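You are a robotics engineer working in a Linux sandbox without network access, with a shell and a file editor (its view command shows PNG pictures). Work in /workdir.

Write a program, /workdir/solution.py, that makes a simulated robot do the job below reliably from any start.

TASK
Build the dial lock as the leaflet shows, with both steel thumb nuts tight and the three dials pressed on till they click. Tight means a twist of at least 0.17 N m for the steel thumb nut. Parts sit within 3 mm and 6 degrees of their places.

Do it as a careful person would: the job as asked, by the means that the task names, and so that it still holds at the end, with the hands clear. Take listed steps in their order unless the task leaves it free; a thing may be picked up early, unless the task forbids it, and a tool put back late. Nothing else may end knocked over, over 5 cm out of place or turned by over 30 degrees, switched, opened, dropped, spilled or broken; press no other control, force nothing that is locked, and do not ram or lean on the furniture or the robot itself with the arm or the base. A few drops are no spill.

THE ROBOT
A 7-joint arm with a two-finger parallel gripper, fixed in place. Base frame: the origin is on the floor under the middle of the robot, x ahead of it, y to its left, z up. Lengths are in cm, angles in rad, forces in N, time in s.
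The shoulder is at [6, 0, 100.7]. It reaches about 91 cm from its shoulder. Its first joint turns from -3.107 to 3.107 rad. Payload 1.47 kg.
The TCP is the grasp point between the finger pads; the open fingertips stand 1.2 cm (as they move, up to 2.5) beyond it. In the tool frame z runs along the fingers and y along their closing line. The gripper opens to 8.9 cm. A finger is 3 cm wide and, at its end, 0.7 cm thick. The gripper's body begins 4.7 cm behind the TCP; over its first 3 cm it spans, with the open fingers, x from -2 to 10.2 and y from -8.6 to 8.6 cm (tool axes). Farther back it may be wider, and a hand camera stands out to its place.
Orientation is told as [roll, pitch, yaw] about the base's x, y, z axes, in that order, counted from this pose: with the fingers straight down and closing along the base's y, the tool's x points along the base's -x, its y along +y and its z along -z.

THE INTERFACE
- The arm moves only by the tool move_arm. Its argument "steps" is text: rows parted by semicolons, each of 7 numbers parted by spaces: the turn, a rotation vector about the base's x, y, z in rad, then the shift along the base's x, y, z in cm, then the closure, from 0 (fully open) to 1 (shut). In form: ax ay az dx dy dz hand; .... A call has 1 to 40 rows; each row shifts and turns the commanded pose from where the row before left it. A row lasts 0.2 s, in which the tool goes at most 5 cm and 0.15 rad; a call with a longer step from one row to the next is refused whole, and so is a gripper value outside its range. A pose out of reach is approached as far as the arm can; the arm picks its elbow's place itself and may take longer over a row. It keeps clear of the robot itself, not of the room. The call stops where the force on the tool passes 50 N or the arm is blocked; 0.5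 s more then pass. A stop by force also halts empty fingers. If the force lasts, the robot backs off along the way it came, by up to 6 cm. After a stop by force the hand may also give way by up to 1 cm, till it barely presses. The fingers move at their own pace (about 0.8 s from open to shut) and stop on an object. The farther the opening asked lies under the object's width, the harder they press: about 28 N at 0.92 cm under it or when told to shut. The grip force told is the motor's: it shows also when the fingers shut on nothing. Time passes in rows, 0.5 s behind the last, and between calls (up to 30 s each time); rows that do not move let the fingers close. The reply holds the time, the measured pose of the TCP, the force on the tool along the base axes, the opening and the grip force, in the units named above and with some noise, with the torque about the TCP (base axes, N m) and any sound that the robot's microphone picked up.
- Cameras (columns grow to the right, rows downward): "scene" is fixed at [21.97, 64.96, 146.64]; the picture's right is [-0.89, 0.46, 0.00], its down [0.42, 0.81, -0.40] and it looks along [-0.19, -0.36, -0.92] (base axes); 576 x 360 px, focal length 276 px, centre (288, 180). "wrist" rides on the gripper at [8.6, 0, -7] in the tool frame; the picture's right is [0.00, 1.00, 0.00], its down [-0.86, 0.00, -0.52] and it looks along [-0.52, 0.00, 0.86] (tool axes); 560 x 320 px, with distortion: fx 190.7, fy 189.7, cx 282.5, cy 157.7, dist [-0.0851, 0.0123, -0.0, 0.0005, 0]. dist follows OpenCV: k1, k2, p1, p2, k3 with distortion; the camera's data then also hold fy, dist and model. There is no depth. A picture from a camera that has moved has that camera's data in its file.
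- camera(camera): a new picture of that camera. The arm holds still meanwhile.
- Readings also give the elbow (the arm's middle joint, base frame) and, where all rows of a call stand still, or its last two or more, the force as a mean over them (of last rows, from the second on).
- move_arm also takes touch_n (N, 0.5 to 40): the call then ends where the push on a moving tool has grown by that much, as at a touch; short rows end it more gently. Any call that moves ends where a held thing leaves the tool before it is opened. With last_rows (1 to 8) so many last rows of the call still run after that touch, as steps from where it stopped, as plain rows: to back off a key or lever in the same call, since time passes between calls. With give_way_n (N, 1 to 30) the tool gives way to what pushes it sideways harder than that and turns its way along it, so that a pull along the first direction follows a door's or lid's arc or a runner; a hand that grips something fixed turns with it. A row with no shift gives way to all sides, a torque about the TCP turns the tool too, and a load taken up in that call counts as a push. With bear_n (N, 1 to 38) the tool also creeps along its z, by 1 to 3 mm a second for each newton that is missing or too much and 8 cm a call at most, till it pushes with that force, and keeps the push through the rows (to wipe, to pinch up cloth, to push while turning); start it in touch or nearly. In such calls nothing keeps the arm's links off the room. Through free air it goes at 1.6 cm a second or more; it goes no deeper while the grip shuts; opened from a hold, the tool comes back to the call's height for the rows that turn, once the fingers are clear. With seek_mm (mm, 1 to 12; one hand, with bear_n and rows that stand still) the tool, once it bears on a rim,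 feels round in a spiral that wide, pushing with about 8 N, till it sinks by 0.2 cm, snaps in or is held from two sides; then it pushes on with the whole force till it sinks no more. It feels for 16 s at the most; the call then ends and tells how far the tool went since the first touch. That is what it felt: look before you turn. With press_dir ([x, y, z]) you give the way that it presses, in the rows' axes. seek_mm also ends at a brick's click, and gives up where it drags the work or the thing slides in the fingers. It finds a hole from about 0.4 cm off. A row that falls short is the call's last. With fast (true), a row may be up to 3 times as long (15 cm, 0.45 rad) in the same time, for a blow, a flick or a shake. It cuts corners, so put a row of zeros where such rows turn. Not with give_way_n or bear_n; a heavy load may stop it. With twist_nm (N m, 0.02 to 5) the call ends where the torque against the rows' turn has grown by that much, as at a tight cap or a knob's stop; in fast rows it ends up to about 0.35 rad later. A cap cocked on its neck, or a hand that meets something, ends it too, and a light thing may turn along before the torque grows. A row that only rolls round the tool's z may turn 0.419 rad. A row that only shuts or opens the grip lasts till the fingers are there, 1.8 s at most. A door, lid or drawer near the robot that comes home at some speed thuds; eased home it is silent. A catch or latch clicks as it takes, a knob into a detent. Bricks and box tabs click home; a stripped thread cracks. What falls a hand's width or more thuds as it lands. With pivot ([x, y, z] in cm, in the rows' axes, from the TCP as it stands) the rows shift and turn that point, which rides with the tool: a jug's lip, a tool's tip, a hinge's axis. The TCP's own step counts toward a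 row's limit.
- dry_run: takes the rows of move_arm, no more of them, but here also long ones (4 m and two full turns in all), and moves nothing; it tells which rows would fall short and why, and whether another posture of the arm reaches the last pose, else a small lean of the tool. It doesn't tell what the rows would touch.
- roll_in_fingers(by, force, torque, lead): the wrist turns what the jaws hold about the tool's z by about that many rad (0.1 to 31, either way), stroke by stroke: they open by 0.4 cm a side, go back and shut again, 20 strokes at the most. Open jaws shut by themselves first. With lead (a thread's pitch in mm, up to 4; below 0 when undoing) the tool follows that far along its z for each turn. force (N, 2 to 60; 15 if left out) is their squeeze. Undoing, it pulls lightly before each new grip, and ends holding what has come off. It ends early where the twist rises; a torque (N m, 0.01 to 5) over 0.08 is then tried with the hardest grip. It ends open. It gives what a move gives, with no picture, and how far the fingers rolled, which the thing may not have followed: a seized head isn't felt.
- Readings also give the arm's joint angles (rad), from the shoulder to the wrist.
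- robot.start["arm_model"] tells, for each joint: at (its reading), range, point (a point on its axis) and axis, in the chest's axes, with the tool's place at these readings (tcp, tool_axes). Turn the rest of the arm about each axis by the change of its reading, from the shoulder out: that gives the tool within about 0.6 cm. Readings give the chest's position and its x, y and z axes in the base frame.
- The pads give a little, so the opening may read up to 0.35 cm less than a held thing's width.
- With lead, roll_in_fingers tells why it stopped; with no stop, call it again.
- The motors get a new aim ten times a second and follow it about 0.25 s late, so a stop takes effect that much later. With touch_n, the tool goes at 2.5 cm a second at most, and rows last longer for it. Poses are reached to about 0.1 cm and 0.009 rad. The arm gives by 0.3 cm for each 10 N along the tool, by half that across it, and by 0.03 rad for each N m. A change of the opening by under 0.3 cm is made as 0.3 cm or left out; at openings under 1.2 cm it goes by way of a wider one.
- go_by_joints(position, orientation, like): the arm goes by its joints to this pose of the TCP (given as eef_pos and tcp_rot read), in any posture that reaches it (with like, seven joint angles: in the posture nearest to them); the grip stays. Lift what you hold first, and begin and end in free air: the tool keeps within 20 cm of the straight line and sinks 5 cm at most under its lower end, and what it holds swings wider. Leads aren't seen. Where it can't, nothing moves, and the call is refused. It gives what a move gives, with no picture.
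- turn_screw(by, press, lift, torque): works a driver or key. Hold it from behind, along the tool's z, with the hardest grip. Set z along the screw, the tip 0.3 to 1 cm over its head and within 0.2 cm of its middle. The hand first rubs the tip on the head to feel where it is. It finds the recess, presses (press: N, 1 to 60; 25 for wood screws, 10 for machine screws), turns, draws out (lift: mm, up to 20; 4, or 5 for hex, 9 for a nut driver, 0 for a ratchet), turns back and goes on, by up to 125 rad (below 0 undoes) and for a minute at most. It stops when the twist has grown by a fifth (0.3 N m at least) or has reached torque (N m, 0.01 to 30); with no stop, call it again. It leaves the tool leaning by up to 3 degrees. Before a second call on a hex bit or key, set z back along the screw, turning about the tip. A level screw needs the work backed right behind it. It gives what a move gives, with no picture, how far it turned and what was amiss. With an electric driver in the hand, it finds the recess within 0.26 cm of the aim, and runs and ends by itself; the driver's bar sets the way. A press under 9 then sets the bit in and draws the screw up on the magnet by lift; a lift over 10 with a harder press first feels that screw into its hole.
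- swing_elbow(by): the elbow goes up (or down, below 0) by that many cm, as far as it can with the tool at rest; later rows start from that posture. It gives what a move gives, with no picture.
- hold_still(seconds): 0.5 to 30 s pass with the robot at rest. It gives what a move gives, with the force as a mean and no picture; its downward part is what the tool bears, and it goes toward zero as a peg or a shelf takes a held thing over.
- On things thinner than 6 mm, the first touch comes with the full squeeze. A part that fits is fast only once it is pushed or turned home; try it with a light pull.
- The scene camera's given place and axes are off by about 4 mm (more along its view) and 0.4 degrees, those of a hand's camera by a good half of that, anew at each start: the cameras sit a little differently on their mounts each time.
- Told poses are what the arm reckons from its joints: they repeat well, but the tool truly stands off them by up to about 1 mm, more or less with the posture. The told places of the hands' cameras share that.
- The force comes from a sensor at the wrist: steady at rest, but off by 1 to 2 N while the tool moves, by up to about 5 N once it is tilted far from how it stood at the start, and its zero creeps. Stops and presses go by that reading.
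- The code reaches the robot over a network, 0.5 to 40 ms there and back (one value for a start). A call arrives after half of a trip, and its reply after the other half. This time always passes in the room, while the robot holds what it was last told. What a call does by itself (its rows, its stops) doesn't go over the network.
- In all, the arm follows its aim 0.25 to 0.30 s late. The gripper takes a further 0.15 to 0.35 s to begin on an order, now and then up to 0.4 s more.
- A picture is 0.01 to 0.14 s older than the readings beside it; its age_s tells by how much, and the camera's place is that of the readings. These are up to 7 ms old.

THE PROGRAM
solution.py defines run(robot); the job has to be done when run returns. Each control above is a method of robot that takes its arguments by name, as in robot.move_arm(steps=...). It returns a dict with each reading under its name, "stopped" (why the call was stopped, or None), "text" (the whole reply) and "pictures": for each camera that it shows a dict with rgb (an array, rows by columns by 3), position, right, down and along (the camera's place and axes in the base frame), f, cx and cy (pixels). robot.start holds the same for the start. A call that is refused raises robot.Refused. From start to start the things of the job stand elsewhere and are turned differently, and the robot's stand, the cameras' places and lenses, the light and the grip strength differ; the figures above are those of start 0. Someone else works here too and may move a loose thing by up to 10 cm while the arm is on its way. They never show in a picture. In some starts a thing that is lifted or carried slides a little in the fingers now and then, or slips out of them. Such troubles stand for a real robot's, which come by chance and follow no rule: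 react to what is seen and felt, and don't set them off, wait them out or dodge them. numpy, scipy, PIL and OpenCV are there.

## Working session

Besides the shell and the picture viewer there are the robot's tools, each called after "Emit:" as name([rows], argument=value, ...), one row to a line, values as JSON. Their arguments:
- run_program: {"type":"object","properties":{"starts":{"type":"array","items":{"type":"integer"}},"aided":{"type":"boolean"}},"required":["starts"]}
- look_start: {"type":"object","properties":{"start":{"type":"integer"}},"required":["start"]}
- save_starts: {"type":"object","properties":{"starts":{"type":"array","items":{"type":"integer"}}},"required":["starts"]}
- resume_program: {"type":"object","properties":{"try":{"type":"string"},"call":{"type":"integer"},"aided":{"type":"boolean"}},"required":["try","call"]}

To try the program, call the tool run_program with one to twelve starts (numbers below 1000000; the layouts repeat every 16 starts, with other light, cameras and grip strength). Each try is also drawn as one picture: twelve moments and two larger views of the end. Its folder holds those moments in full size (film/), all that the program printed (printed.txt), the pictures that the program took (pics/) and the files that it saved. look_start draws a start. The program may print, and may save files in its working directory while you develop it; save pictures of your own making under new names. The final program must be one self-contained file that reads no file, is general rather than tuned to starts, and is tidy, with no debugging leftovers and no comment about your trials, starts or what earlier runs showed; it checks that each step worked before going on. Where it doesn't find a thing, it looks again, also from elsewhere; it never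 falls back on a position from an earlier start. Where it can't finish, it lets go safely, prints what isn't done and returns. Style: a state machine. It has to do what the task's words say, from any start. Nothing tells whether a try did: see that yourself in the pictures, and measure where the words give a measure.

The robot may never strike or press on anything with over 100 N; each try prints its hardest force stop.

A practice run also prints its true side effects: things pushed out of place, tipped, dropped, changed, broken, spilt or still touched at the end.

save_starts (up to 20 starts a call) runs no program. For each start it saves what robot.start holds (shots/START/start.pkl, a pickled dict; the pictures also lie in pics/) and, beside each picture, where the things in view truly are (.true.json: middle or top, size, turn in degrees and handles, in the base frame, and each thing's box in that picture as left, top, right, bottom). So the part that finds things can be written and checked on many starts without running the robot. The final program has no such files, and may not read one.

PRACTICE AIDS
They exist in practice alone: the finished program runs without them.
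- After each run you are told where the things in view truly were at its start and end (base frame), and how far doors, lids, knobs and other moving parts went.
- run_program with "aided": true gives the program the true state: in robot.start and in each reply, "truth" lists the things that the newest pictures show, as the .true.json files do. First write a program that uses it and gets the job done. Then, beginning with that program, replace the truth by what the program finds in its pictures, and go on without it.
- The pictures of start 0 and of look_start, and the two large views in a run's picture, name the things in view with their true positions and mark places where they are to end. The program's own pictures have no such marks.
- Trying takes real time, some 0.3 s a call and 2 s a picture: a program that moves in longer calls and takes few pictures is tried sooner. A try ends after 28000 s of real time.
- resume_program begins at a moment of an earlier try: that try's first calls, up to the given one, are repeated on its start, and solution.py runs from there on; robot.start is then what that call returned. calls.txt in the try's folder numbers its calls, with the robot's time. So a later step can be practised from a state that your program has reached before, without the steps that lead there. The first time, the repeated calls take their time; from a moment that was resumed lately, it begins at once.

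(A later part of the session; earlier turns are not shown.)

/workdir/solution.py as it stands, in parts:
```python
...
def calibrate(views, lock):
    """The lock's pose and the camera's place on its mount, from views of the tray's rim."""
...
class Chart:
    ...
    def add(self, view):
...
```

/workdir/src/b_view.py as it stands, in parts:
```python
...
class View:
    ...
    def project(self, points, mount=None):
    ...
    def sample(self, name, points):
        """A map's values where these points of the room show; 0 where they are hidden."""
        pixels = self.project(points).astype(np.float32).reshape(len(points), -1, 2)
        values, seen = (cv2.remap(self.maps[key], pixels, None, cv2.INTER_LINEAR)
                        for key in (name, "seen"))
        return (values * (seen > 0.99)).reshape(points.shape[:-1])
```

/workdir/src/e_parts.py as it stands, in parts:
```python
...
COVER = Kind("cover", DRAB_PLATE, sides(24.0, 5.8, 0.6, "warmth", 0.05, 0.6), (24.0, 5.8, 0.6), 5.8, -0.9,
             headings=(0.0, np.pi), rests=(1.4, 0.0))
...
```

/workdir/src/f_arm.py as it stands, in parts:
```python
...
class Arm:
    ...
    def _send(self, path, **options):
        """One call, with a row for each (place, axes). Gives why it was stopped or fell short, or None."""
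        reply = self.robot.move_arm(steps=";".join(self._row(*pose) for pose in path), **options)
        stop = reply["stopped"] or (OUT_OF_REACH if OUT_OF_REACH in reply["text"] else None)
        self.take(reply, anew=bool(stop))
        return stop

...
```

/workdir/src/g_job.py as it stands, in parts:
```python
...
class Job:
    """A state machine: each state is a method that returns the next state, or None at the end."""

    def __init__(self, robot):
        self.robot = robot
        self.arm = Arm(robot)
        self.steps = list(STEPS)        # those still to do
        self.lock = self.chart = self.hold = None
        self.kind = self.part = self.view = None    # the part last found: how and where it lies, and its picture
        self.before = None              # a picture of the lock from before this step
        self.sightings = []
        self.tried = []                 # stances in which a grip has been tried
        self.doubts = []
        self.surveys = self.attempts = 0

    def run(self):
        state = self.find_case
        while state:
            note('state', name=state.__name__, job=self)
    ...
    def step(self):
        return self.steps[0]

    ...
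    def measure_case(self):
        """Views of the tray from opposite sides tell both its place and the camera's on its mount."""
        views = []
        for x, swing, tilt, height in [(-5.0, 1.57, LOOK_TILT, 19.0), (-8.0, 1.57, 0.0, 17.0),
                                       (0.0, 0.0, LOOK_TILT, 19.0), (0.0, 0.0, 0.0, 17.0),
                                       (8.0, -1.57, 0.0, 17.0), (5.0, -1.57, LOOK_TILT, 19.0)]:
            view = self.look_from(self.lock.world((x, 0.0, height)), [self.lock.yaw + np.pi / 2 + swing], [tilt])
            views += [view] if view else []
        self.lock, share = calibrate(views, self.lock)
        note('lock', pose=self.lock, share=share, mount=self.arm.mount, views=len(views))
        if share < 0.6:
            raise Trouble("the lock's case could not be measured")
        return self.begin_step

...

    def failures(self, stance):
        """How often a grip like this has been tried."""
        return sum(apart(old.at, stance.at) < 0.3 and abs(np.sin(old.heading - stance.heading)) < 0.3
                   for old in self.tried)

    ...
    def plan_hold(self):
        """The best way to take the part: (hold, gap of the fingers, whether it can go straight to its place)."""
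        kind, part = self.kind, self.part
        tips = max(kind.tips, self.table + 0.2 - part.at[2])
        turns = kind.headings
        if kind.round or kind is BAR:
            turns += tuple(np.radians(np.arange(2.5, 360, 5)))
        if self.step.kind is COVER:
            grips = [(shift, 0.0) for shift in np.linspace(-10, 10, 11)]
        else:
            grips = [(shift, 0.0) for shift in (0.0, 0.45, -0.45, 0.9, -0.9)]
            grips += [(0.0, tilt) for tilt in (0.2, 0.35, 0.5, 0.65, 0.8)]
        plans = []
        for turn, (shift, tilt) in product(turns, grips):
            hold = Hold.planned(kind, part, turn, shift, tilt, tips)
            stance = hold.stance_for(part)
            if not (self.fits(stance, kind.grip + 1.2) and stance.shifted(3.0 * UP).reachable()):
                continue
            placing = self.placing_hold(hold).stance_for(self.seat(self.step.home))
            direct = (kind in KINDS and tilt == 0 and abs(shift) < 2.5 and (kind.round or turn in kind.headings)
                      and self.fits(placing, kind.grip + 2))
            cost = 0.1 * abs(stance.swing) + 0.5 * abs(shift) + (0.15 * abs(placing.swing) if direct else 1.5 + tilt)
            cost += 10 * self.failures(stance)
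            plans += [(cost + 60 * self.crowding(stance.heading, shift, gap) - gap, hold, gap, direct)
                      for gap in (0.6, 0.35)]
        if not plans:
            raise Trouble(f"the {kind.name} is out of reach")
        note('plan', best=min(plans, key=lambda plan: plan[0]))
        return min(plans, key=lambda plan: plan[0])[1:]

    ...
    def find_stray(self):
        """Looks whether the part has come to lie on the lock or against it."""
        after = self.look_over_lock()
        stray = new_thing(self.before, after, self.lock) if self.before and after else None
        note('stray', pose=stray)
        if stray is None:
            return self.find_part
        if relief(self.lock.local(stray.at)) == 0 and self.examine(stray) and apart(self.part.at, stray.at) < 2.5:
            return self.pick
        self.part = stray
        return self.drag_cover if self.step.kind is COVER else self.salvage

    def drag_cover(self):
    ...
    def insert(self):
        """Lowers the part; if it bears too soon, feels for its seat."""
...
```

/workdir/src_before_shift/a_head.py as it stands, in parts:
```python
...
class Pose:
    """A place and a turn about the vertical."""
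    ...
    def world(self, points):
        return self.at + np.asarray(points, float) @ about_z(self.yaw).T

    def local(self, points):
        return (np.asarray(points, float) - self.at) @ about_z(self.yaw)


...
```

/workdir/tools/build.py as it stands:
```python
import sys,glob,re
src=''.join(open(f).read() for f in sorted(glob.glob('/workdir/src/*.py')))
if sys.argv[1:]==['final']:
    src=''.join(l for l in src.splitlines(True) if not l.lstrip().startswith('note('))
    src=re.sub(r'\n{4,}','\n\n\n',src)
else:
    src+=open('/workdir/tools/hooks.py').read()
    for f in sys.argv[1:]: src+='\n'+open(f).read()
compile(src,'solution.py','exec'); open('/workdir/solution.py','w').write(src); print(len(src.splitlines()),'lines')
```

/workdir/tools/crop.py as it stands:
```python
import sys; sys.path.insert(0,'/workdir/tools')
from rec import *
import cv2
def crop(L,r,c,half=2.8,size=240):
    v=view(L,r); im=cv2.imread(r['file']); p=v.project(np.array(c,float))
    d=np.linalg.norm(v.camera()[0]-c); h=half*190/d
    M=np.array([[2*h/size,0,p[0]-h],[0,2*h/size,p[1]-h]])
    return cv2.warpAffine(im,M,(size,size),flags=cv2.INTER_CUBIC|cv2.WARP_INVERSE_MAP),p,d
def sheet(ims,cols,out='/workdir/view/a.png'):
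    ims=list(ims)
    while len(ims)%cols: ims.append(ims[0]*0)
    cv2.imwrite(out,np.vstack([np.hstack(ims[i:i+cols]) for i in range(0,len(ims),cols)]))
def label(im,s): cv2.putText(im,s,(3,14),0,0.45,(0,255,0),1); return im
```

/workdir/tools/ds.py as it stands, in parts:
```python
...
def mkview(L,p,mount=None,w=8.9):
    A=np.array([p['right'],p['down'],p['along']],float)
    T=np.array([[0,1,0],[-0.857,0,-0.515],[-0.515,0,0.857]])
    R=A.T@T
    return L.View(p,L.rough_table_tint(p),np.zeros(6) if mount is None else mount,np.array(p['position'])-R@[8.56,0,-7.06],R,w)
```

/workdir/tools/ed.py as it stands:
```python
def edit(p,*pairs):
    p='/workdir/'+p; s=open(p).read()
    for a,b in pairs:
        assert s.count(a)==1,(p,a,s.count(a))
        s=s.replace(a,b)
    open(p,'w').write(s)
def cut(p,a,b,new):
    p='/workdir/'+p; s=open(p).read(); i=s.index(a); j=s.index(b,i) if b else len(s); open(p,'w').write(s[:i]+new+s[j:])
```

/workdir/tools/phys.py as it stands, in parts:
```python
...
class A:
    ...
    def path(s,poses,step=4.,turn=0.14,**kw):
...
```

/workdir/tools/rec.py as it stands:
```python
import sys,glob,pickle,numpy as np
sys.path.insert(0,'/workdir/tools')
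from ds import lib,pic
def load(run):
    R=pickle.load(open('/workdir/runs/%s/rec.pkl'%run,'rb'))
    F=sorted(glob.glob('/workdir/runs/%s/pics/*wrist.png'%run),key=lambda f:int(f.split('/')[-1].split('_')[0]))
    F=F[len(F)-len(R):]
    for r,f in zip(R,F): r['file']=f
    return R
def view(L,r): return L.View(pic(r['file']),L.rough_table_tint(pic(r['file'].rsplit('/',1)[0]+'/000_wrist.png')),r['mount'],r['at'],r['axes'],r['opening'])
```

```bash
cd /workdir && awk '/== .*pick cover/{f=1} /== .*find_part steel thumb nut 4/{f=0} f' runs/035_start33/log.txt | sed 's/move_arm //; s/Pose//g' | cut -c1-200; for s in 34 35 39 40 41; do echo "-- $s $(grep -o 'lock pose=[^)]*' runs/035_start$s/log.txt)"; grep -B1 -A3 "turn_wheel" runs/035_start$s/log.txt | grep placed | cut -c1-140; done
```

```text
== [211 t344] pick cover 6
   plan best=(-0.231,Hold([0.   0.   1.23] turn 0 tilt 0.00 w 0.00),0.600,True) 
     #213 swing_elbow {'by': 15.0} [24.53, 33.9, 85.44] F [-0.1, 0.0, -0.1] w 7.0 | out of reach, approached as far as the arm can: row 1
     #215 swing_elbow {'by': 15.0} [26.06, 36.59, 80.2] F [0.0, 0.0, 0.0] w 7.0 | out of reach, approached as far as the arm can: row 1
   hover moved=[-0.    -0.008  0.   ] share=0.961 turn=-0.001 
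   held hold=Hold([0.   0.   1.16] turn 0 tilt 0.00 w 5.77)  TRUE black lock cover d=[0.07 0.01 0.78] yaw -23.0 tilt 0
     #221 swing_elbow {'by': 15.0} [49.19, 35.76, 82.48] F [0.0, 0.1, -1.1] w 5.77 | out of reach, approached as far as the arm can: row 1
   over hold=Hold([0.   0.   1.16] turn 0 tilt 0.00 w 5.77)  TRUE black lock cover d=[0.06 0.06 0.78] yaw -45.0 tilt 0
== [227 t369] insert cover 6
     #228 {'touch_n': 4.0} [49.22, 35.75, 79.9] F [0.3, 0.1, 0.5] w 5.77 | stopped in row 22: touch (line)
   down left=0.320 
     #229 {'bear_n': 8.0, 'seek_mm': 3} [49.08, 35.64, 79.58] F [1.0, 0.7, 0.0] w 5.77 | the tool went since the first touch: [-0.15, -0.14, -0.24] / stopped in row 3: it sank and bears again, or is h
   sought left=0.000 found=True 
     #233 swing_elbow {'by': 15.0} [49.12, 35.72, 87.47] F [0.2, 0.1, -0.1] w 8.85 | out of reach, approached as far as the arm can: row 1
   placed share=0.400 off=[0.029 0.153 0.   ]  TRUE black lock cover d=[ 0.08 -0.13  4.68] yaw -45.0 tilt 4
     #237 swing_elbow {'by': 15.0} [44.73, 31.43, 90.72] F [0.3, 0.0, -0.1] w 8.85 | out of reach, approached as far as the arm can: row 1
== [238 t393] find_part steel thumb nut 5
   measure kind=steel thumb nut pose=([37.07 23.9  73.92],0.0) share=1.000  TRUE steel thumb nut d=[ 0.03 -0.1   0.78] yaw 84.0 tilt 0
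== [240 t395] pick steel thumb nut 5
   plan best=(-0.586,Hold([0.   0.   2.74] turn 38 tilt 0.00 w 0.00),0.600,True) 
     #242 swing_elbow {'by': 15.0} [37.07, 23.91, 80.05] F [0.1, 0.2, 0.2] w 3.61 | out of reach, approached as far as the arm can: row 1
   hover moved=[-0.038 -0.025  0.   ] share=1.000 turn=0.000 
   held hold=Hold([-0.01 -0.    2.75] turn 38 tilt 0.00 w 2.49)  TRUE steel thumb nut d=[0.02 0.   1.97] yaw 84.0 tilt 0
     #248 swing_elbow {'by': 15.0} [41.81, 43.06, 83.64] F [0.4, 0.0, -0.3] w 2.49 | out of reach, approached as far as the arm can: row 1
   over hold=Hold([-0.01 -0.    2.75] turn 90 tilt 0.00 w 2.49)  TRUE steel thumb nut d=[0.01 0.02 1.97] yaw 92.0 tilt 0
== [251 t409] insert steel thumb nut 5
     #252 {'touch_n': 4.0} [41.81, 43.11, 81.38] F [0.0, 0.0, 0.4] w 2.49 | stopped in row 16: touch (line)
   down left=-0.090 
   sought left=-0.090 found=False 
== [253 t414] tighten steel thumb nut 5
     #256 roll_in_fingers {'by': 18.84955592153876, 'force': 15, 'torque': 0.25, 'lead': np.float64(1.0)} [41.76, 43.06, 80.94] F [0.3, 0.0, -0.2] w 3.75 | fingers rolled: 18.85
   tight turned=18.850 text=None 
     #262 roll_in_fingers {'by': 18.84955592153876, 'force': 15, 'torque': 0.25, 'lead': np.float64(1.0)} [41.76, 43.08, 81.08] F [0.1, 0.3, 0.1] w 3.75 | fingers rolled: 18.85
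   tight turned=37.700 text=None 
     #268 roll_in_fingers {'by': 18.84955592153876, 'force': 15, 'torque': 0.25, 'lead': np.float64(1.0)} [41.76, 43.09, 81.32] F [0.1, 0.0, -0.1] w 3.72 | fingers rolled: 1.431 / stopped: the twist a
   tight turned=39.131 text=the twist at the wrist rose to the torque asked for 
   placed share=1.000 off=[-0.051 -0.01   0.   ]  TRUE steel thumb nut d=[0.02 0.04 4.88] yaw 73.0 tilt 0
-- 34 lock pose=Pose([42.01 35.75 73.95],-44.9
   placed share=0.820 off=[0.041 0.014 0.   ]  TRUE white code wheel d=[0.1  0.03 3.55] yaw -50.0 tilt 0
   placed share=0.860 off=[0.014 0.01  0.   ]  TRUE white code wheel d=[0.1  0.03 3.55] yaw -45.0 tilt 0
-- 35 lock pose=Pose([50.01 -9.5  74.13],-89.9
   placed share=0.840 off=[-0.009  0.044  0.   ]  TRUE blue code wheel d=[-0.   -0.02  3.37] yaw -85.0 tilt 0
   placed share=0.820 off=[0.038 0.037 0.   ]  TRUE blue code wheel d=[-0.   -0.02  3.37] yaw -89.0 tilt 0
-- 39 lock pose=Pose([42.05 49.92 73.96],-45.0
   placed share=0.820 off=[-0.028  0.022  0.   ]  TRUE red code wheel d=[0.03 0.02 3.54] yaw -36.0 tilt 0
   placed share=0.840 off=[-0.04   0.073  0.   ]  TRUE red code wheel d=[0.03 0.02 3.54] yaw -44.0 tilt 0
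-- 40 lock pose=Pose([42.03 42.78 74.07],-44.9
   placed share=0.860 off=[0.045 0.034 0.   ]  TRUE red code wheel d=[0.03 0.09 3.43] yaw -49.0 tilt 0
   placed share=0.860 off=[0.051 0.067 0.   ]  TRUE red code wheel d=[0.03 0.09 3.43] yaw -45.0 tilt 0
-- 41 lock pose=Pose([42.05 42.9  73.94],-45.1
   placed share=0.820 off=[-0.055  0.004  0.   ]  TRUE red code wheel d=[ 0.09 -0.03  3.56] yaw -52.0 tilt 0
   placed share=0.860 off=[-0.004  0.027  0.   ]  TRUE red code wheel d=[ 0.09 -0.03  3.56] yaw -46.0 tilt 0
   placed share=0.880 off=[0.018 0.025 0.   ]  TRUE white code wheel d=[ 0.11 -0.02  3.56] yaw -52.0 tilt 0
   placed share=0.900 off=[-0.012  0.034  0.   ]  TRUE white code wheel d=[ 0.11 -0.02  3.56] yaw -46.0 tilt 0
```

```bash
cd /workdir && python3 - <<'E'
import sys; sys.path.insert(0,'tools')
from ed import *
edit('src/g_job.py',
('''        return self.drag_cover if self.step.kind is COVER else self.salvage
''','''        beside = abs(self.lock.local(stray.at)[1]) > 2.0
        return self.drag_cover if self.step.kind is COVER and beside else self.salvage
'''))
E
python3 tools/build.py
```

```text
1487 lines
```

Emit:
run_program(starts=[32,241,269,281,286,224,259,252,300,308], aided=true)

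```text
start 32: the program ran to its end; ended at 1364 s after 621 calls; force stops 0; side effects: none; picture: runs/042_start32/film.png
truly, at the start (base frame, cm): red code wheel middle [21.4, 58.2, 75.3], turned 46.0 degrees; white code wheel middle [35.2, 66.2, 75.3], turned 151.0 degrees; blue code wheel middle [26.0, 69.4, 75.3], turned -87.0 degrees; locking bar middle [47.9, 33.2, 75.6], turned 141.0 degrees; black lock cover middle [29.6, 39.4, 75.7], turned -34.0 degrees; number dial middle [49.2, 20.7, 74.8], turned 32.0 degrees; number dial middle [68.8, 37.3, 74.8], turned 52.0 degrees; number dial middle [60.8, 23.2, 74.8], turned 39.0 degrees; steel thumb nut middle [48.7, 55.7, 74.7], turned 70.0 degrees; steel thumb nut middle [60.5, 43.4, 74.7], turned 157.0 degrees; cover rest middle [29.6, 39.4, 74.7], turned -34.0 degrees
truly, at the end (base frame, cm): locking bar middle [44.3, 45.1, 77.8], turned -45.0 degrees; black lock cover middle [45.6, 46.3, 77.8], turned -45.0 degrees; number dial middle [42.2, 50.7, 79.7], turned 51.0 degrees; number dial middle [50.0, 42.9, 79.7], turned 103.0 degrees; number dial middle [46.1, 46.8, 79.7], turned 62.0 degrees; steel thumb nut middle [52.9, 39.0, 78.8], turned 22.0 degrees; steel thumb nut middle [38.2, 53.7, 78.8], turned 156.0 degrees; cover rest middle [29.6, 39.4, 74.7], turned -34.0 degrees
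The dial lock is built.

start 241: the program ran to its end; ended at 886 s after 386 calls; force stops 0; side effects: none; picture: runs/042_start241/film.png
truly, at the start (base frame, cm): red code wheel middle [51.6, 51.7, 75.3], turned 16.0 degrees; white code wheel middle [28.9, 65.9, 75.3], turned -87.0 degrees; blue code wheel middle [40.6, 59.5, 75.3], turned 53.0 degrees; locking bar middle [44.9, 17.4, 75.6], turned -143.0 degrees; black lock cover middle [26.0, 36.6, 75.7], turned -23.0 degrees; number dial middle [62.2, 24.8, 74.8], turned -85.0 degrees; number dial middle [58.1, 17.3, 74.8], turned -27.0 degrees; number dial middle [43.4, 28.4, 74.8], turned 138.0 degrees; steel thumb nut middle [49.3, 11.3, 74.7], turned -65.0 degrees; steel thumb nut middle [37.1, 23.8, 74.7], turned 84.0 degrees
truly, at the end (base frame, cm): locking bar middle [47.8, 34.5, 77.8], turned -45.0 degrees; black lock cover middle [49.2, 35.7, 77.8], turned -45.0 degrees; number dial middle [45.7, 40.1, 79.7], turned -28.0 degrees; number dial middle [53.5, 32.3, 79.7], turned 14.0 degrees; number dial middle [49.6, 36.2, 79.7], turned 146.0 degrees; steel thumb nut middle [41.8, 43.1, 78.8], turned -39.0 degrees; steel thumb nut middle [56.5, 28.4, 78.8], turned 74.0 degrees; cover rest middle [26.0, 36.6, 74.7], turned -23.0 degrees
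The dial lock is built.

start 269: the program ran to its end; ended at 994 s after 423 calls; force stops 0; side effects: none; picture: runs/042_start269/film.png
truly, at the start (base frame, cm): white code wheel middle [23.7, 54.6, 75.3], turned -147.0 degrees; blue code wheel middle [31.4, 43.6, 75.3], turned 155.0 degrees; locking bar middle [41.6, 22.9, 75.6], turned -78.0 degrees; black lock cover middle [15.4, 46.1, 75.7], turned -47.0 degrees; number dial middle [60.5, 22.1, 74.8], turned 11.0 degrees; number dial middle [52.1, 14.5, 74.8], turned 133.0 degrees; number dial middle [37.6, 34.1, 74.8], turned 85.0 degrees; steel thumb nut middle [53.5, 25.2, 74.7], turned -141.0 degrees; steel thumb nut middle [51.7, 32.3, 74.7], turned 34.0 degrees
truly, at the end (base frame, cm): locking bar middle [37.2, 45.0, 77.8], turned -45.0 degrees; black lock cover middle [38.5, 46.3, 77.8], turned -45.0 degrees; number dial middle [42.9, 42.9, 79.7], turned 36.0 degrees; number dial middle [39.0, 46.8, 79.7], turned 161.0 degrees; number dial middle [35.1, 50.7, 79.7], turned 82.0 degrees; steel thumb nut middle [31.2, 53.7, 78.8], turned -134.0 degrees; steel thumb nut middle [45.9, 39.0, 78.8], turned 28.0 degrees; cover rest middle [15.4, 46.1, 74.7], turned -47.0 degrees
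The dial lock is built.

start 281: the program ran to its end; ended at 900 s after 388 calls; force stops 0; side effects: none; picture: runs/042_start281/film.png
truly, at the start (base frame, cm): red code wheel middle [36.7, 38.9, 75.3], turned 99.0 degrees; white code wheel middle [57.3, 45.0, 75.3], turned -165.0 degrees; blue code wheel middle [25.3, 59.2, 75.3], turned 53.0 degrees; locking bar middle [27.7, 46.5, 75.6], turned 113.0 degrees; black lock cover middle [17.5, 39.9, 75.7], turned -46.0 degrees; number dial middle [30.9, 28.3, 74.8], turned -178.0 degrees; number dial middle [45.4, 22.8, 74.8], turned 69.0 degrees; number dial middle [51.1, 14.0, 74.8], turned -16.0 degrees; steel thumb nut middle [68.5, 40.7, 74.7], turned -72.0 degrees; steel thumb nut middle [57.0, 17.5, 74.7], turned -111.0 degrees; cover rest middle [17.5, 39.9, 74.7], turned -46.0 degrees; blue latch cover middle [0.7, 68.6, 74.2], turned -42.0 degrees; rusty slide bolt middle [-3.2, 75.3, 75.8], turned 43.0 degrees
truly, at the end (base frame, cm): locking bar middle [40.8, 41.6, 77.8], turned -45.0 degrees; black lock cover middle [42.0, 42.8, 77.8], turned -45.0 degrees; number dial middle [46.4, 39.4, 79.7], turned -178.0 degrees; number dial middle [38.7, 47.2, 79.7], turned 81.0 degrees; number dial middle [42.6, 43.3, 79.7], turned 12.0 degrees; steel thumb nut middle [49.4, 35.4, 78.8], turned -71.0 degrees; steel thumb nut middle [34.7, 50.1, 78.8], turned -91.0 degrees; cover rest middle [17.5, 39.9, 74.7], turned -46.0 degrees
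The dial lock is built.

start 286: the program ran to its end; ended at 869 s after 372 calls; force stops 0; side effects: none; picture: runs/042_start286/film.png
truly, at the start (base frame, cm): red code wheel middle [43.2, -1.2, 75.3], turned 64.0 degrees; white code wheel middle [57.1, 21.1, 75.3], turned 74.0 degrees; blue code wheel middle [57.3, -0.2, 75.3], turned 11.0 degrees; locking bar middle [32.2, -22.7, 75.6], turned 32.0 degrees; black lock cover middle [40.9, 20.3, 75.7], turned -90.0 degrees; number dial middle [44.8, -21.6, 74.8], turned -49.0 degrees; number dial middle [32.9, 6.4, 74.8], turned -46.0 degrees; number dial middle [52.3, -21.5, 74.8], turned -150.0 degrees; steel thumb nut middle [41.4, -7.4, 74.7], turned 38.0 degrees; steel thumb nut middle [57.4, -7.8, 74.7], turned 170.0 degrees; leaflet middle [77.0, -4.5, 87.3], turned -74.0 degrees; cover rest middle [40.9, 20.3, 74.7], turned -90.0 degrees
truly, at the end (base frame, cm): locking bar middle [48.2, 0.6, 77.8], turned -90.0 degrees; black lock cover middle [50.0, 0.5, 77.8], turned -90.0 degrees; number dial middle [50.7, 0.5, 79.7], turned -22.0 degrees; number dial middle [50.7, -5.0, 79.7], turned -59.0 degrees; number dial middle [50.7, 6.0, 79.7], turned -126.0 degrees; steel thumb nut middle [50.0, -9.9, 78.8], turned 31.0 degrees; steel thumb nut middle [50.0, 10.9, 78.8], turned -178.0 degrees; cover rest middle [40.9, 20.3, 74.7], turned -90.0 degrees; leaflet middle [77.0, -4.5, 87.3], turned -74.0 degrees
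The dial lock is built.

start 224: the program ran to its end; ended at 921 s after 405 calls; force stops 0; side effects: none; picture: runs/042_start224/film.png
truly, at the start (base frame, cm): red code wheel middle [21.4, 58.2, 75.3], turned 46.0 degrees; white code wheel middle [35.3, 66.2, 75.3], turned 151.0 degrees; blue code wheel middle [26.0, 69.4, 75.3], turned -88.0 degrees; locking bar middle [47.9, 33.2, 75.6], turned 141.0 degrees; black lock cover middle [29.6, 39.4, 75.7], turned -34.0 degrees; number dial middle [49.2, 20.7, 74.8], turned 32.0 degrees; number dial middle [68.8, 37.2, 74.8], turned 52.0 degrees; number dial middle [60.8, 23.2, 74.8], turned 39.0 degrees; steel thumb nut middle [48.8, 55.7, 74.7], turned 70.0 degrees; steel thumb nut middle [60.6, 43.4, 74.7], turned 157.0 degrees; cover rest middle [29.6, 39.4, 74.7], turned -34.0 degrees
truly, at the end (base frame, cm): locking bar middle [44.2, 45.1, 77.8], turned -45.0 degrees; black lock cover middle [45.6, 46.3, 77.8], turned -45.0 degrees; number dial middle [46.1, 46.8, 79.7], turned 51.0 degrees; number dial middle [50.0, 42.9, 79.7], turned 63.0 degrees; number dial middle [42.2, 50.7, 79.7], turned 62.0 degrees; steel thumb nut middle [53.0, 39.0, 78.8], turned -84.0 degrees; steel thumb nut middle [38.3, 53.7, 78.8], turned 172.0 degrees; cover rest middle [29.6, 39.4, 74.7], turned -34.0 degrees
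The dial lock is built.

start 259: the program ran to its end; ended at 923 s after 401 calls; force stops 0; side effects: none; picture: runs/042_start259/film.png
truly, at the start (base frame, cm): red code wheel middle [48.5, 12.7, 75.3], turned -124.0 degrees; white code wheel middle [57.7, -2.3, 75.3], turned 62.0 degrees; blue code wheel middle [43.6, -12.9, 75.3], turned 112.0 degrees; locking bar middle [39.3, -32.6, 75.6], turned -71.0 degrees; black lock cover middle [30.9, -1.7, 75.7], turned -92.0 degrees; number dial middle [33.0, -19.5, 74.8], turned -26.0 degrees; number dial middle [49.2, -26.2, 74.8], turned -71.0 degrees; steel thumb nut middle [57.2, -17.7, 74.7], turned 47.0 degrees; leaflet middle [79.0, -16.4, 87.3], turned -87.0 degrees; cover rest middle [30.9, -1.7, 74.7], turned -92.0 degrees
truly, at the end (base frame, cm): locking bar middle [48.2, -9.6, 77.8], turned -90.0 degrees; black lock cover middle [49.9, -9.5, 77.8], turned -90.0 degrees; number dial middle [50.7, -4.0, 79.7], turned 11.0 degrees; number dial middle [50.7, -9.5, 79.7], turned -8.0 degrees; number dial middle [50.7, -15.0, 79.7], turned -7.0 degrees; steel thumb nut middle [50.0, 0.9, 78.8], turned 49.0 degrees; steel thumb nut middle [50.0, -19.9, 78.8], turned 17.0 degrees; cover rest middle [30.9, -1.7, 74.7], turned -92.0 degrees
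The dial lock is built.

start 252: the program ran to its end; ended at 864 s after 371 calls; force stops 0; side effects: none; picture: runs/042_start252/film.png
truly, at the start (base frame, cm): red code wheel middle [22.9, 53.9, 75.3], turned -122.0 degrees; white code wheel middle [51.0, 39.0, 75.3], turned -39.0 degrees; blue code wheel middle [38.4, 44.1, 75.3], turned 46.0 degrees; locking bar middle [48.0, 5.7, 75.6], turned 146.0 degrees; black lock cover middle [30.1, 34.4, 75.7], turned -45.0 degrees; number dial middle [72.7, 9.4, 74.8], turned -26.0 degrees; number dial middle [69.9, 28.2, 74.8], turned 75.0 degrees; number dial middle [41.6, 23.0, 74.8], turned 51.0 degrees; steel thumb nut middle [58.1, 15.8, 74.7], turned 77.0 degrees; steel thumb nut middle [58.7, -3.1, 74.7], turned 106.0 degrees; blue latch cover middle [7.8, 54.5, 74.2], turned -42.0 degrees; cover rest middle [30.1, 34.4, 74.7], turned -45.0 degrees; rusty slide bolt middle [3.9, 61.1, 75.8], turned 43.0 degrees
truly, at the end (base frame, cm): locking bar middle [47.8, 27.3, 77.8], turned -45.0 degrees; black lock cover middle [49.2, 28.6, 77.8], turned -45.0 degrees; number dial middle [45.7, 33.0, 79.7], turned 12.0 degrees; number dial middle [49.6, 29.2, 79.7], turned 132.0 degrees; number dial middle [53.5, 25.3, 79.7], turned 64.0 degrees; steel thumb nut middle [41.8, 36.0, 78.8], turned 151.0 degrees; steel thumb nut middle [56.5, 21.3, 78.8], turned 140.0 degrees; cover rest middle [30.1, 34.4, 74.7], turned -45.0 degrees
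The dial lock is built.

start 300: the program ran to its end; ended at 886 s after 406 calls; force stops 0; side effects: none; picture: runs/042_start300/film.png
truly, at the start (base frame, cm): red code wheel middle [22.9, 53.9, 75.3], turned -122.0 degrees; white code wheel middle [51.0, 39.0, 75.3], turned -39.0 degrees; blue code wheel middle [38.4, 44.1, 75.3], turned 46.0 degrees; locking bar middle [48.0, 5.7, 75.6], turned 146.0 degrees; black lock cover middle [30.1, 34.4, 75.7], turned -45.0 degrees; number dial middle [72.7, 9.4, 74.8], turned -26.0 degrees; number dial middle [69.9, 28.2, 74.8], turned 75.0 degrees; number dial middle [41.6, 23.0, 74.8], turned 51.0 degrees; steel thumb nut middle [58.1, 15.8, 74.7], turned 77.0 degrees; steel thumb nut middle [58.7, -3.1, 74.7], turned 106.0 degrees; blue latch cover middle [7.8, 54.5, 74.2], turned -42.0 degrees; rusty slide bolt middle [3.9, 61.1, 75.8], turned 43.0 degrees; brass thumb nut middle [19.1, 67.2, 74.7], turned -45.0 degrees; cover rest middle [30.1, 34.4, 74.7], turned -45.0 degrees; brass thumb nut middle [14.1, 72.1, 74.7], turned -45.0 degrees; red stud cap middle [22.6, 71.4, 74.8], turned -45.0 degrees
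truly, at the end (base frame, cm): locking bar middle [47.9, 27.4, 77.8], turned -45.0 degrees; black lock cover middle [49.2, 28.6, 77.8], turned -45.0 degrees; number dial middle [45.7, 33.0, 79.7], turned 12.0 degrees; number dial middle [53.5, 25.3, 79.7], turned 82.0 degrees; number dial middle [49.6, 29.2, 79.7], turned 64.0 degrees; steel thumb nut middle [41.8, 36.0, 78.8], turned 174.0 degrees; steel thumb nut middle [56.5, 21.3, 78.8], turned 135.0 degrees; cover rest middle [30.1, 34.4, 74.7], turned -45.0 degrees
The dial lock is built.

start 308: the program ran to its end; ended at 921 s after 410 calls; force stops 0; side effects: none; picture: runs/042_start308/film.png
truly, at the start (base frame, cm): red code wheel middle [52.4, 50.8, 75.3], turned -30.0 degrees; white code wheel middle [46.7, 55.2, 75.3], turned -6.0 degrees; blue code wheel middle [46.5, 28.5, 75.3], turned -46.0 degrees; locking bar middle [50.2, 15.5, 75.6], turned 131.0 degrees; black lock cover middle [30.1, 45.2, 75.7], turned -44.0 degrees; number dial middle [43.2, 34.6, 74.8], turned -128.0 degrees; number dial middle [65.1, 23.4, 74.8], turned -18.0 degrees; number dial middle [80.7, 38.7, 74.8], turned -15.0 degrees; steel thumb nut middle [62.7, 29.9, 74.7], turned 45.0 degrees; steel thumb nut middle [68.0, 31.5, 74.7], turned -7.0 degrees; cover rest middle [30.1, 45.2, 74.7], turned -44.0 degrees
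truly, at the end (base frame, cm): locking bar middle [47.9, 41.5, 77.8], turned -45.0 degrees; black lock cover middle [49.1, 42.8, 77.8], turned -45.0 degrees; number dial middle [45.7, 47.2, 79.7], turned -126.0 degrees; number dial middle [49.6, 43.3, 79.7], turned 5.0 degrees; number dial middle [53.5, 39.4, 79.7], turned 1.0 degrees; steel thumb nut middle [56.5, 35.4, 78.8], turned 56.0 degrees; steel thumb nut middle [41.8, 50.2, 78.8], turned 6.0 degrees; cover rest middle [30.1, 45.2, 74.7], turned -44.0 degrees
The dial lock is built.
```

```bash
cd /workdir; python3 tools/summ.py 042 | cut -c1-700; grep -h "lock pose\|case score" runs/042*/log.txt | cut -c1-130
```

```text
042_start224 picks 12 turns [6.1, 6.0] push [29, 24, 19] | set_down:white9@85 seek:white9(NO) set_down:dial1@364
042_start241 picks 11 turns [6.0, 6.0] push [29, 26, 31] | seek:white9 seek:blue8(NO) seek:cover6 hover:dial3 0.02
042_start252 picks 11 turns [6.0, 6.0] push [31, 20, 22] | hover:red10 0.00 survey:red10@54x2
042_start259 picks 10 turns [6.1, 6.0] push [22, 15, 24] | turn_wheel:white9@113 seek:blue8(NO) check:bar7 0.70 0.26 seek:cover6 seek:nut4 seek:dial3 seek:dial2
042_start269 picks 12 turns [6.1, 6.0] push [27, 20, 29] | hover:red10 0.42 seek:red10 turn_wheel:red10@64 seek:white9(NO) turn_wheel:blue8@127 seek:cover6 LEFT dropped:nut4@233 find_stray:nut4@235 set_down:nut4@248 stand_up:nut4@252 SLID:nut4@280[-0.01, 0.0, 0.22] t0
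042_start281 picks 11 turns [6.0, 6.0] push [21, 31, 26] | SLID:bar7@122[0.02, -0.05, 0.25] t0 set_down:nut4@238 SLID:dial2@309[-0.01, -0.06, 0.49] t0 seek:dial2 seek:dial1
042_start286 picks 10 turns [6.4, 6.1] push [25, 20, 16] | seek:red10 seek:white9 seek:blue8 seek:dial3 seek:dial1
042_start300 picks 12 turns [6.0, 6.0] push [25, 17, 25] | seek:blue8 hover:nut5 0.00 seek:nut5 hover:dial2 0.00 survey:dial1@366
042_start308 picks 12 turns [6.0, 6.0] push [26, 19, 28] | hover:nut5 0.00 survey:nut4@240 survey:dial1@349x2 set_down:dial1@365
042_start32 picks 16 turns [6.2, 6.0] push [26, 31, 17] | LEFT dropped:red10@63 find_stray:red10@65 set_down:white9@102 LEFT dropped:white9@133 find_stray:white9@135 turn_wheel:white9@167 seek:blue8 SLID:bar7@203[-0.01, 0.04, 0.27] t0 seek:bar7 PLACED:bar7[-0.26, 0.15, 4.15] t3 check:bar7 0.46 0.27 survey:cover6@283x2 LEFT dropped:nut4@401 find_stray:nut4@403 set_down:nut4@425 stand_up:nut4@432 set_down:dial1@577
   case score=0.307 pose=Pose([45.62 47.06 74.  ],132.5) 
   case score=0.307 pose=Pose([45.62 47.06 74.  ],132.5) 
   case score=0.307 pose=Pose([45.62 47.06 74.  ],132.5) 
   case score=0.307 pose=Pose([45.62 47.06 74.  ],132.5) 
   case score=0.635 pose=Pose([45.92 46.76 74.  ],135.0) 
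   lock pose=Pose([45.59 46.36 74.22],-44.8) share=0.962 mount=[-0.021  0.276  0.24  -0.003 -0.001  0.002] views=6 
   case score=0.353 pose=Pose([48.92 35.96 74.  ],135.0) 
   case score=0.353 pose=Pose([48.92 35.96 74.  ],135.0) 
   case score=0.353 pose=Pose([48.92 35.96 74.  ],135.0) 
   case score=0.353 pose=Pose([48.92 35.96 74.  ],135.0) 
   case score=0.601 pose=Pose([48.92 35.96 74.  ],135.0) 
   lock pose=Pose([49.16 35.73 73.96],-45.0) share=0.914 mount=[ 0.083 -0.125  0.047 -0.002 -0.    -0.001] views=6 
   case score=0.569 pose=Pose([49.22 29.06 74.  ],135.0) 
   lock pose=Pose([49.1  28.64 74.11],-44.9) share=0.939 mount=[ 0.131  0.028  0.412 -0.004 -0.    -0.   ] views=6 
   case score=0.000 pose=None 
   case score=0.491 pose=Pose([50.2 -9.3 74. ],90.0) 
   case score=0.491 pose=Pose([50.2 -9.3 74. ],90.0) 
   case score=0.658 pose=Pose([50.42 -9.56 74.  ],90.0) 
   lock pose=Pose([50.02 -9.53 74.1 ],-89.6) share=0.937 mount=[-0.059  0.172  0.356 -0.002 -0.002 -0.001] views=6 
   case score=0.264 pose=Pose([38.72 46.16 74.  ],135.0) 
   case score=0.264 pose=Pose([38.72 46.16 74.  ],135.0) 
   case score=0.622 pose=Pose([38.89 46.34 74.  ],135.0) 
   lock pose=Pose([38.48 46.29 74.17],-45.0) share=0.946 mount=[-0.085 -0.032 -0.169 -0.001  0.002 -0.001] views=6 
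   case score=0.490 pose=Pose([42.02 42.86 74.  ],135.0) 
   case score=0.490 pose=Pose([42.02 42.86 74.  ],135.0) 
   case score=0.490 pose=Pose([42.02 42.86 74.  ],135.0) 
   case score=0.490 pose=Pose([42.02 42.86 74.  ],135.0) 
   case score=0.507 pose=Pose([42.02 42.86 74.  ],135.0) 
   lock pose=Pose([42.05 42.77 73.94],-44.9) share=0.953 mount=[ 0.077  0.028 -0.308 -0.004 -0.003 -0.   ] views=6 
   case score=0.574 pose=Pose([50.12  1.16 74.  ],90.0) 
   lock pose=Pose([50.02  0.59 74.07],-89.9) share=0.940 mount=[ 0.027 -0.07   0.145 -0.001 -0.003 -0.002] views=6 
   case score=0.520 pose=Pose([49.52 28.76 74.  ],135.0) 
   lock pose=Pose([49.18 28.66 74.07],-45.1) share=0.935 mount=[-0.158  0.123  0.175  0.002  0.003 -0.   ] views=6 
   case score=0.369 pose=Pose([50.12 43.16 74.  ],135.0) 
   case score=0.369 pose=Pose([50.12 43.16 74.  ],135.0) 
   case score=0.412 pose=Pose([49.69 43.64 74.  ],135.0) 
   case score=0.412 pose=Pose([49.69 43.64 74.  ],135.0) 
   case score=0.545 pose=Pose([49.82 43.16 74.  ],135.0) 
   lock pose=Pose([49.17 42.84 74.04],-44.9) share=0.899 mount=[-0.025  0.26   0.341 -0.    -0.003  0.002] views=6 
   case score=0.384 pose=Pose([45.92 46.46 74.  ],135.0) 
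   case score=0.384 pose=Pose([45.92 46.46 74.  ],135.0) 
   case score=0.384 pose=Pose([45.92 46.46 74.  ],135.0) 
   case score=0.384 pose=Pose([45.92 46.46 74.  ],135.0) 
   case score=0.660 pose=Pose([45.62 46.46 74.  ],135.0) 
   lock pose=Pose([45.61 46.35 74.05],-44.6) share=0.922 mount=[-0.225 -0.178  0.345 -0.    -0.     0.003] views=6 
```

```bash
cd /workdir && python3 - <<'E'
import sys; sys.path.insert(0,'/workdir/tools')
from crop import *
import json,os
L=lib(); ims=[]
runs=['042_start32','042_start241','035_start34','042_start259','042_start308','035_start37','035_start38','035_start39','035_start40','042_start281','031_start26','031_start27','042_start300','042_start269','042_start286','031_start31']
for run in runs:
    best=None
    for r in load(run):
        T=[t for t in r['truth'] or [] if t['name']=='leaflet']
        for t in T:
            b=t['box']; a=(b[2]-b[0])*(b[3]-b[1])
            if best is None or a>best[0]: best=(a,r,t)
    p=pic('/workdir/runs/%s/pics/000_wrist.png'%run); im=cv2.imread('/workdir/runs/%s/pics/000_wrist.png'%run)
    im=cv2.imread('/workdir/runs/%s/pics/000_scene.png'%run)
    print(run,best and best[2], best and best[1]['n'])
    break
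print(open('/workdir/shots/200/pics/000_wrist.true.json').read()[:100]); 
for s in (200,201,204,206):
  for cam in ('wrist','scene'):
    d=json.load(open('/workdir/shots/%d/pics/000_%s.true.json'%(s,cam))); d=d if isinstance(d,list) else d.get('things',d)
    print(s,cam,[t for t in d if 'leaflet' in t['name']], {k for t in d for k in t})
E
```

```text
Traceback (most recent call last):
  File "<stdin>", line 11, in <module>
KeyError: 'box'
```

```bash
cd /workdir && python3 - <<'E'
import sys; sys.path.insert(0,'/workdir/tools')
from crop import *
import json,os
L=lib(); ims=[]
runs=['042_start224','042_start241','035_start34','042_start259','042_start308','035_start37','035_start38','035_start39','035_start40','035_start41','031_start26','031_start27','042_start300','042_start269','042_start286','031_start31']
for run in runs:
    R=load(run); T=[t for r in R for t in r['truth'] or [] if t['name']=='leaflet']
    lock=[L.Pose(*k['pose']) for r in R for t,k in r['notes'] if t=='lock'][0]
    c=np.array(T[0]['centre']) if T else lock.world((0,29,13.3)); yaw=np.radians(T[0]['yaw']) if T else lock.yaw
    P=L.Pose(c,yaw); u,w=np.meshgrid(np.linspace(-24,24,400),np.linspace(15,-15,250))
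    pts=P.world(np.dstack([u,w*np.sin(.42),w*np.cos(.42)]))
    best=None
    for r in R[:6]+[None]:
        p=pic(r['file']) if r else pic('/workdir/runs/%s/pics/000_wrist.png'%run)
        from ds import mkview
        v=mkview(L,p); s=v.sample('seen',pts)[30:140].mean()
        if best is None or s>best[0]: best=(s,v,p)
    s,v,p=best; im=cv2.remap(p['rgb'][...,::-1].copy(),v.project(pts).astype(np.float32),None,cv2.INTER_CUBIC)
    ims.append(label(im,'%s L%d'%(run,int(run.split('start')[1])%16)))
sheet(ims,4)
E
```

```text
(no output)
```

View /workdir/view/a.png

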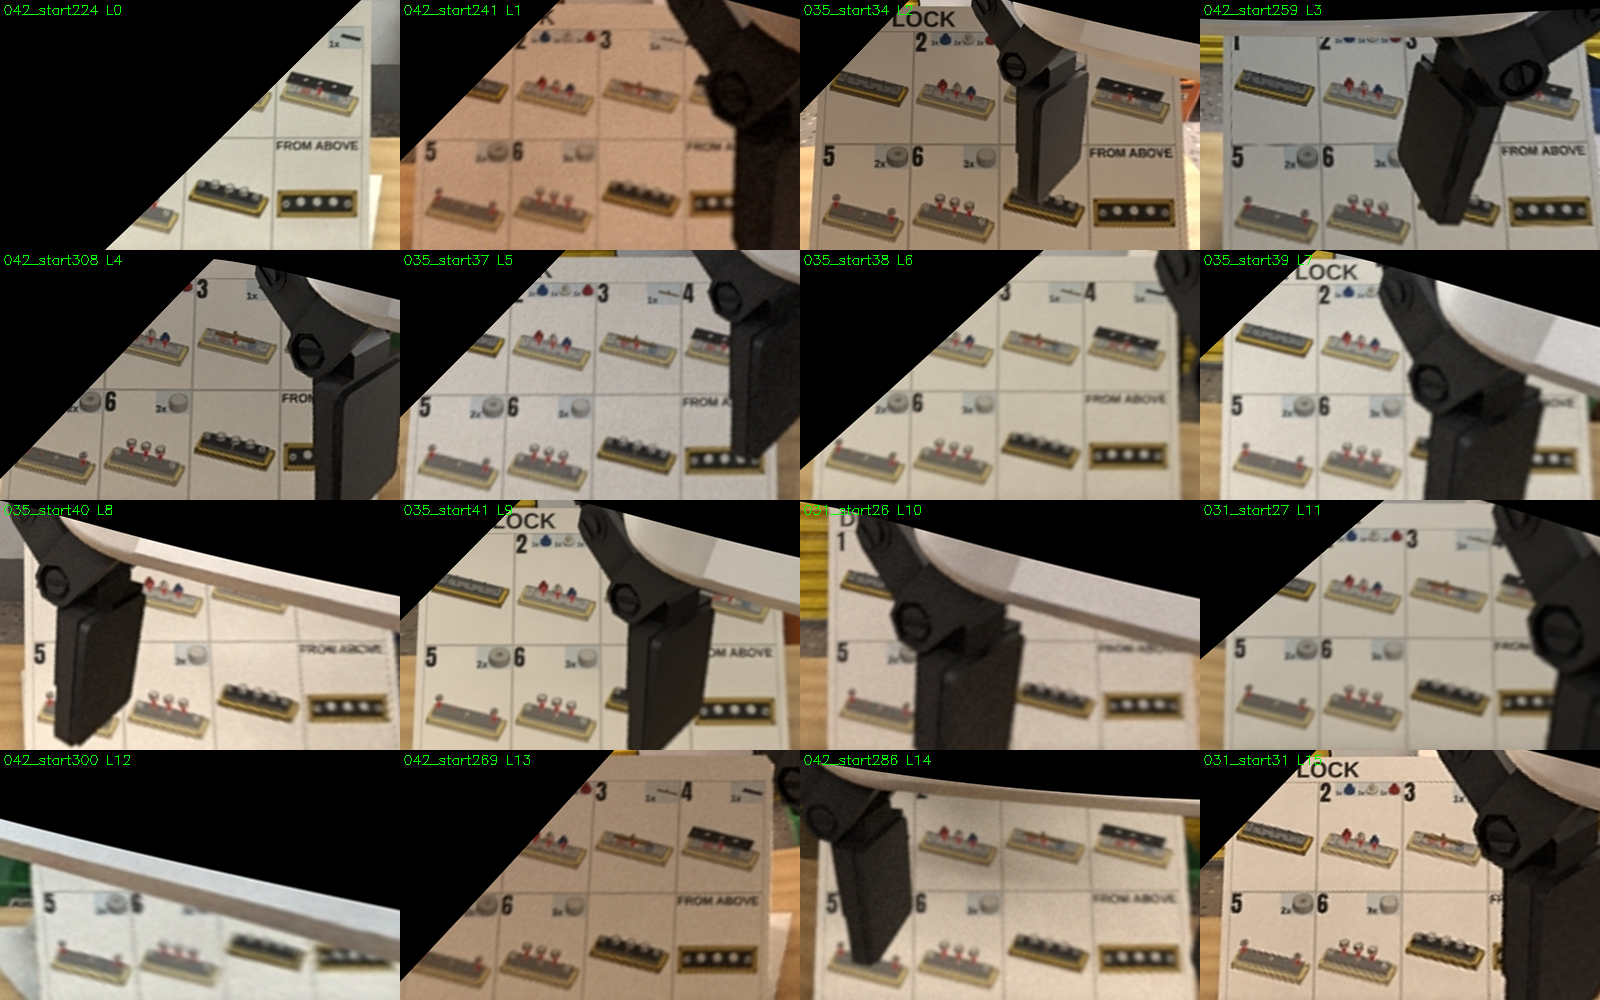

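```bash
cd /workdir && python3 - <<'E'
import sys,re; sys.path.insert(0,'tools')
from ed import *
s=open('src/g_job.py').read().replace('self.failures(','self.times_tried(').replace('def failures(','def times_tried(')
open('src/g_job.py','w').write(s)
edit('src/g_job.py',
('''        self.lock, share = calibrate(views, self.lock)
''','''        self.lock, share = calibrate(views, self.lock) if views else (self.lock, 0.0)
'''))
E
python3 tools/build.py final; awk 'length>120{print FILENAME": "FNR": "length}' solution.py; python3 -m pyflakes solution.py 2>&1 | head; grep -n "note(\|truth\|open(\|start [0-9]\|run [0-9]" solution.py; python3 - <<'E'
import ast,re
src=open('/workdir/solution.py').read(); t=ast.parse(src)
names=set()
for n in ast.walk(t):
    if isinstance(n,(ast.FunctionDef,ast.ClassDef)): names.add(n.name)
    elif isinstance(n,ast.Name) and isinstance(n.ctx,ast.Store): names.add(n.id)
    elif isinstance(n,ast.Attribute) and isinstance(n.ctx,ast.Store): names.add(n.attr)
    elif isinstance(n,ast.arg): names.add(n.arg)
print([n for n in names if len(re.findall(r'\b'+n+r'\b',src))<2])
for f in ast.walk(t):
    if isinstance(f,ast.FunctionDef):
        st={n.id for n in ast.walk(f) if isinstance(n,ast.Name) and isinstance(n.ctx,ast.Store)}|{a.arg for a in f.args.args}
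        ld={n.id for n in ast.walk(f) if isinstance(n,ast.Name) and isinstance(n.ctx,ast.Load)}
        if st-ld-{'_','self'}: print(f.name,st-ld)
print([m for m in re.findall(r'"(\w+)": ',src) if src.count('"%s"'%m)<2])
E
wc solution.py
```

```text
1389 lines
python3.13: No module named pyflakes
['__str__']
[]
 1389  7979 67329 solution.py
```

```bash
cd /workdir && python3 - <<'E'
import sys,re; sys.path.insert(0,'tools')
from ed import *
edit('src/g_job.py',
('''    """A state machine: each state is a method that returns the next state, or None at the end."""
''','''    """A state machine: each state is a method that returns the next state, or None at the end.

    Once:             find_case > measure_case
    For each part:    begin_step > find_part (survey) > pick > bring > insert > let_go
                      > tighten or press > check (turn_wheel)
    An awkward part:  bring_nearer > set_down (stand_up) > find_part
    A lost part:      dropped > find_stray (salvage, drag_cover) > find_part
    At the end:       withdraw
    """
'''))
E
python3 tools/build.py final; cp solution.py /workdir/final_v1.py
```

```text
1397 lines
```

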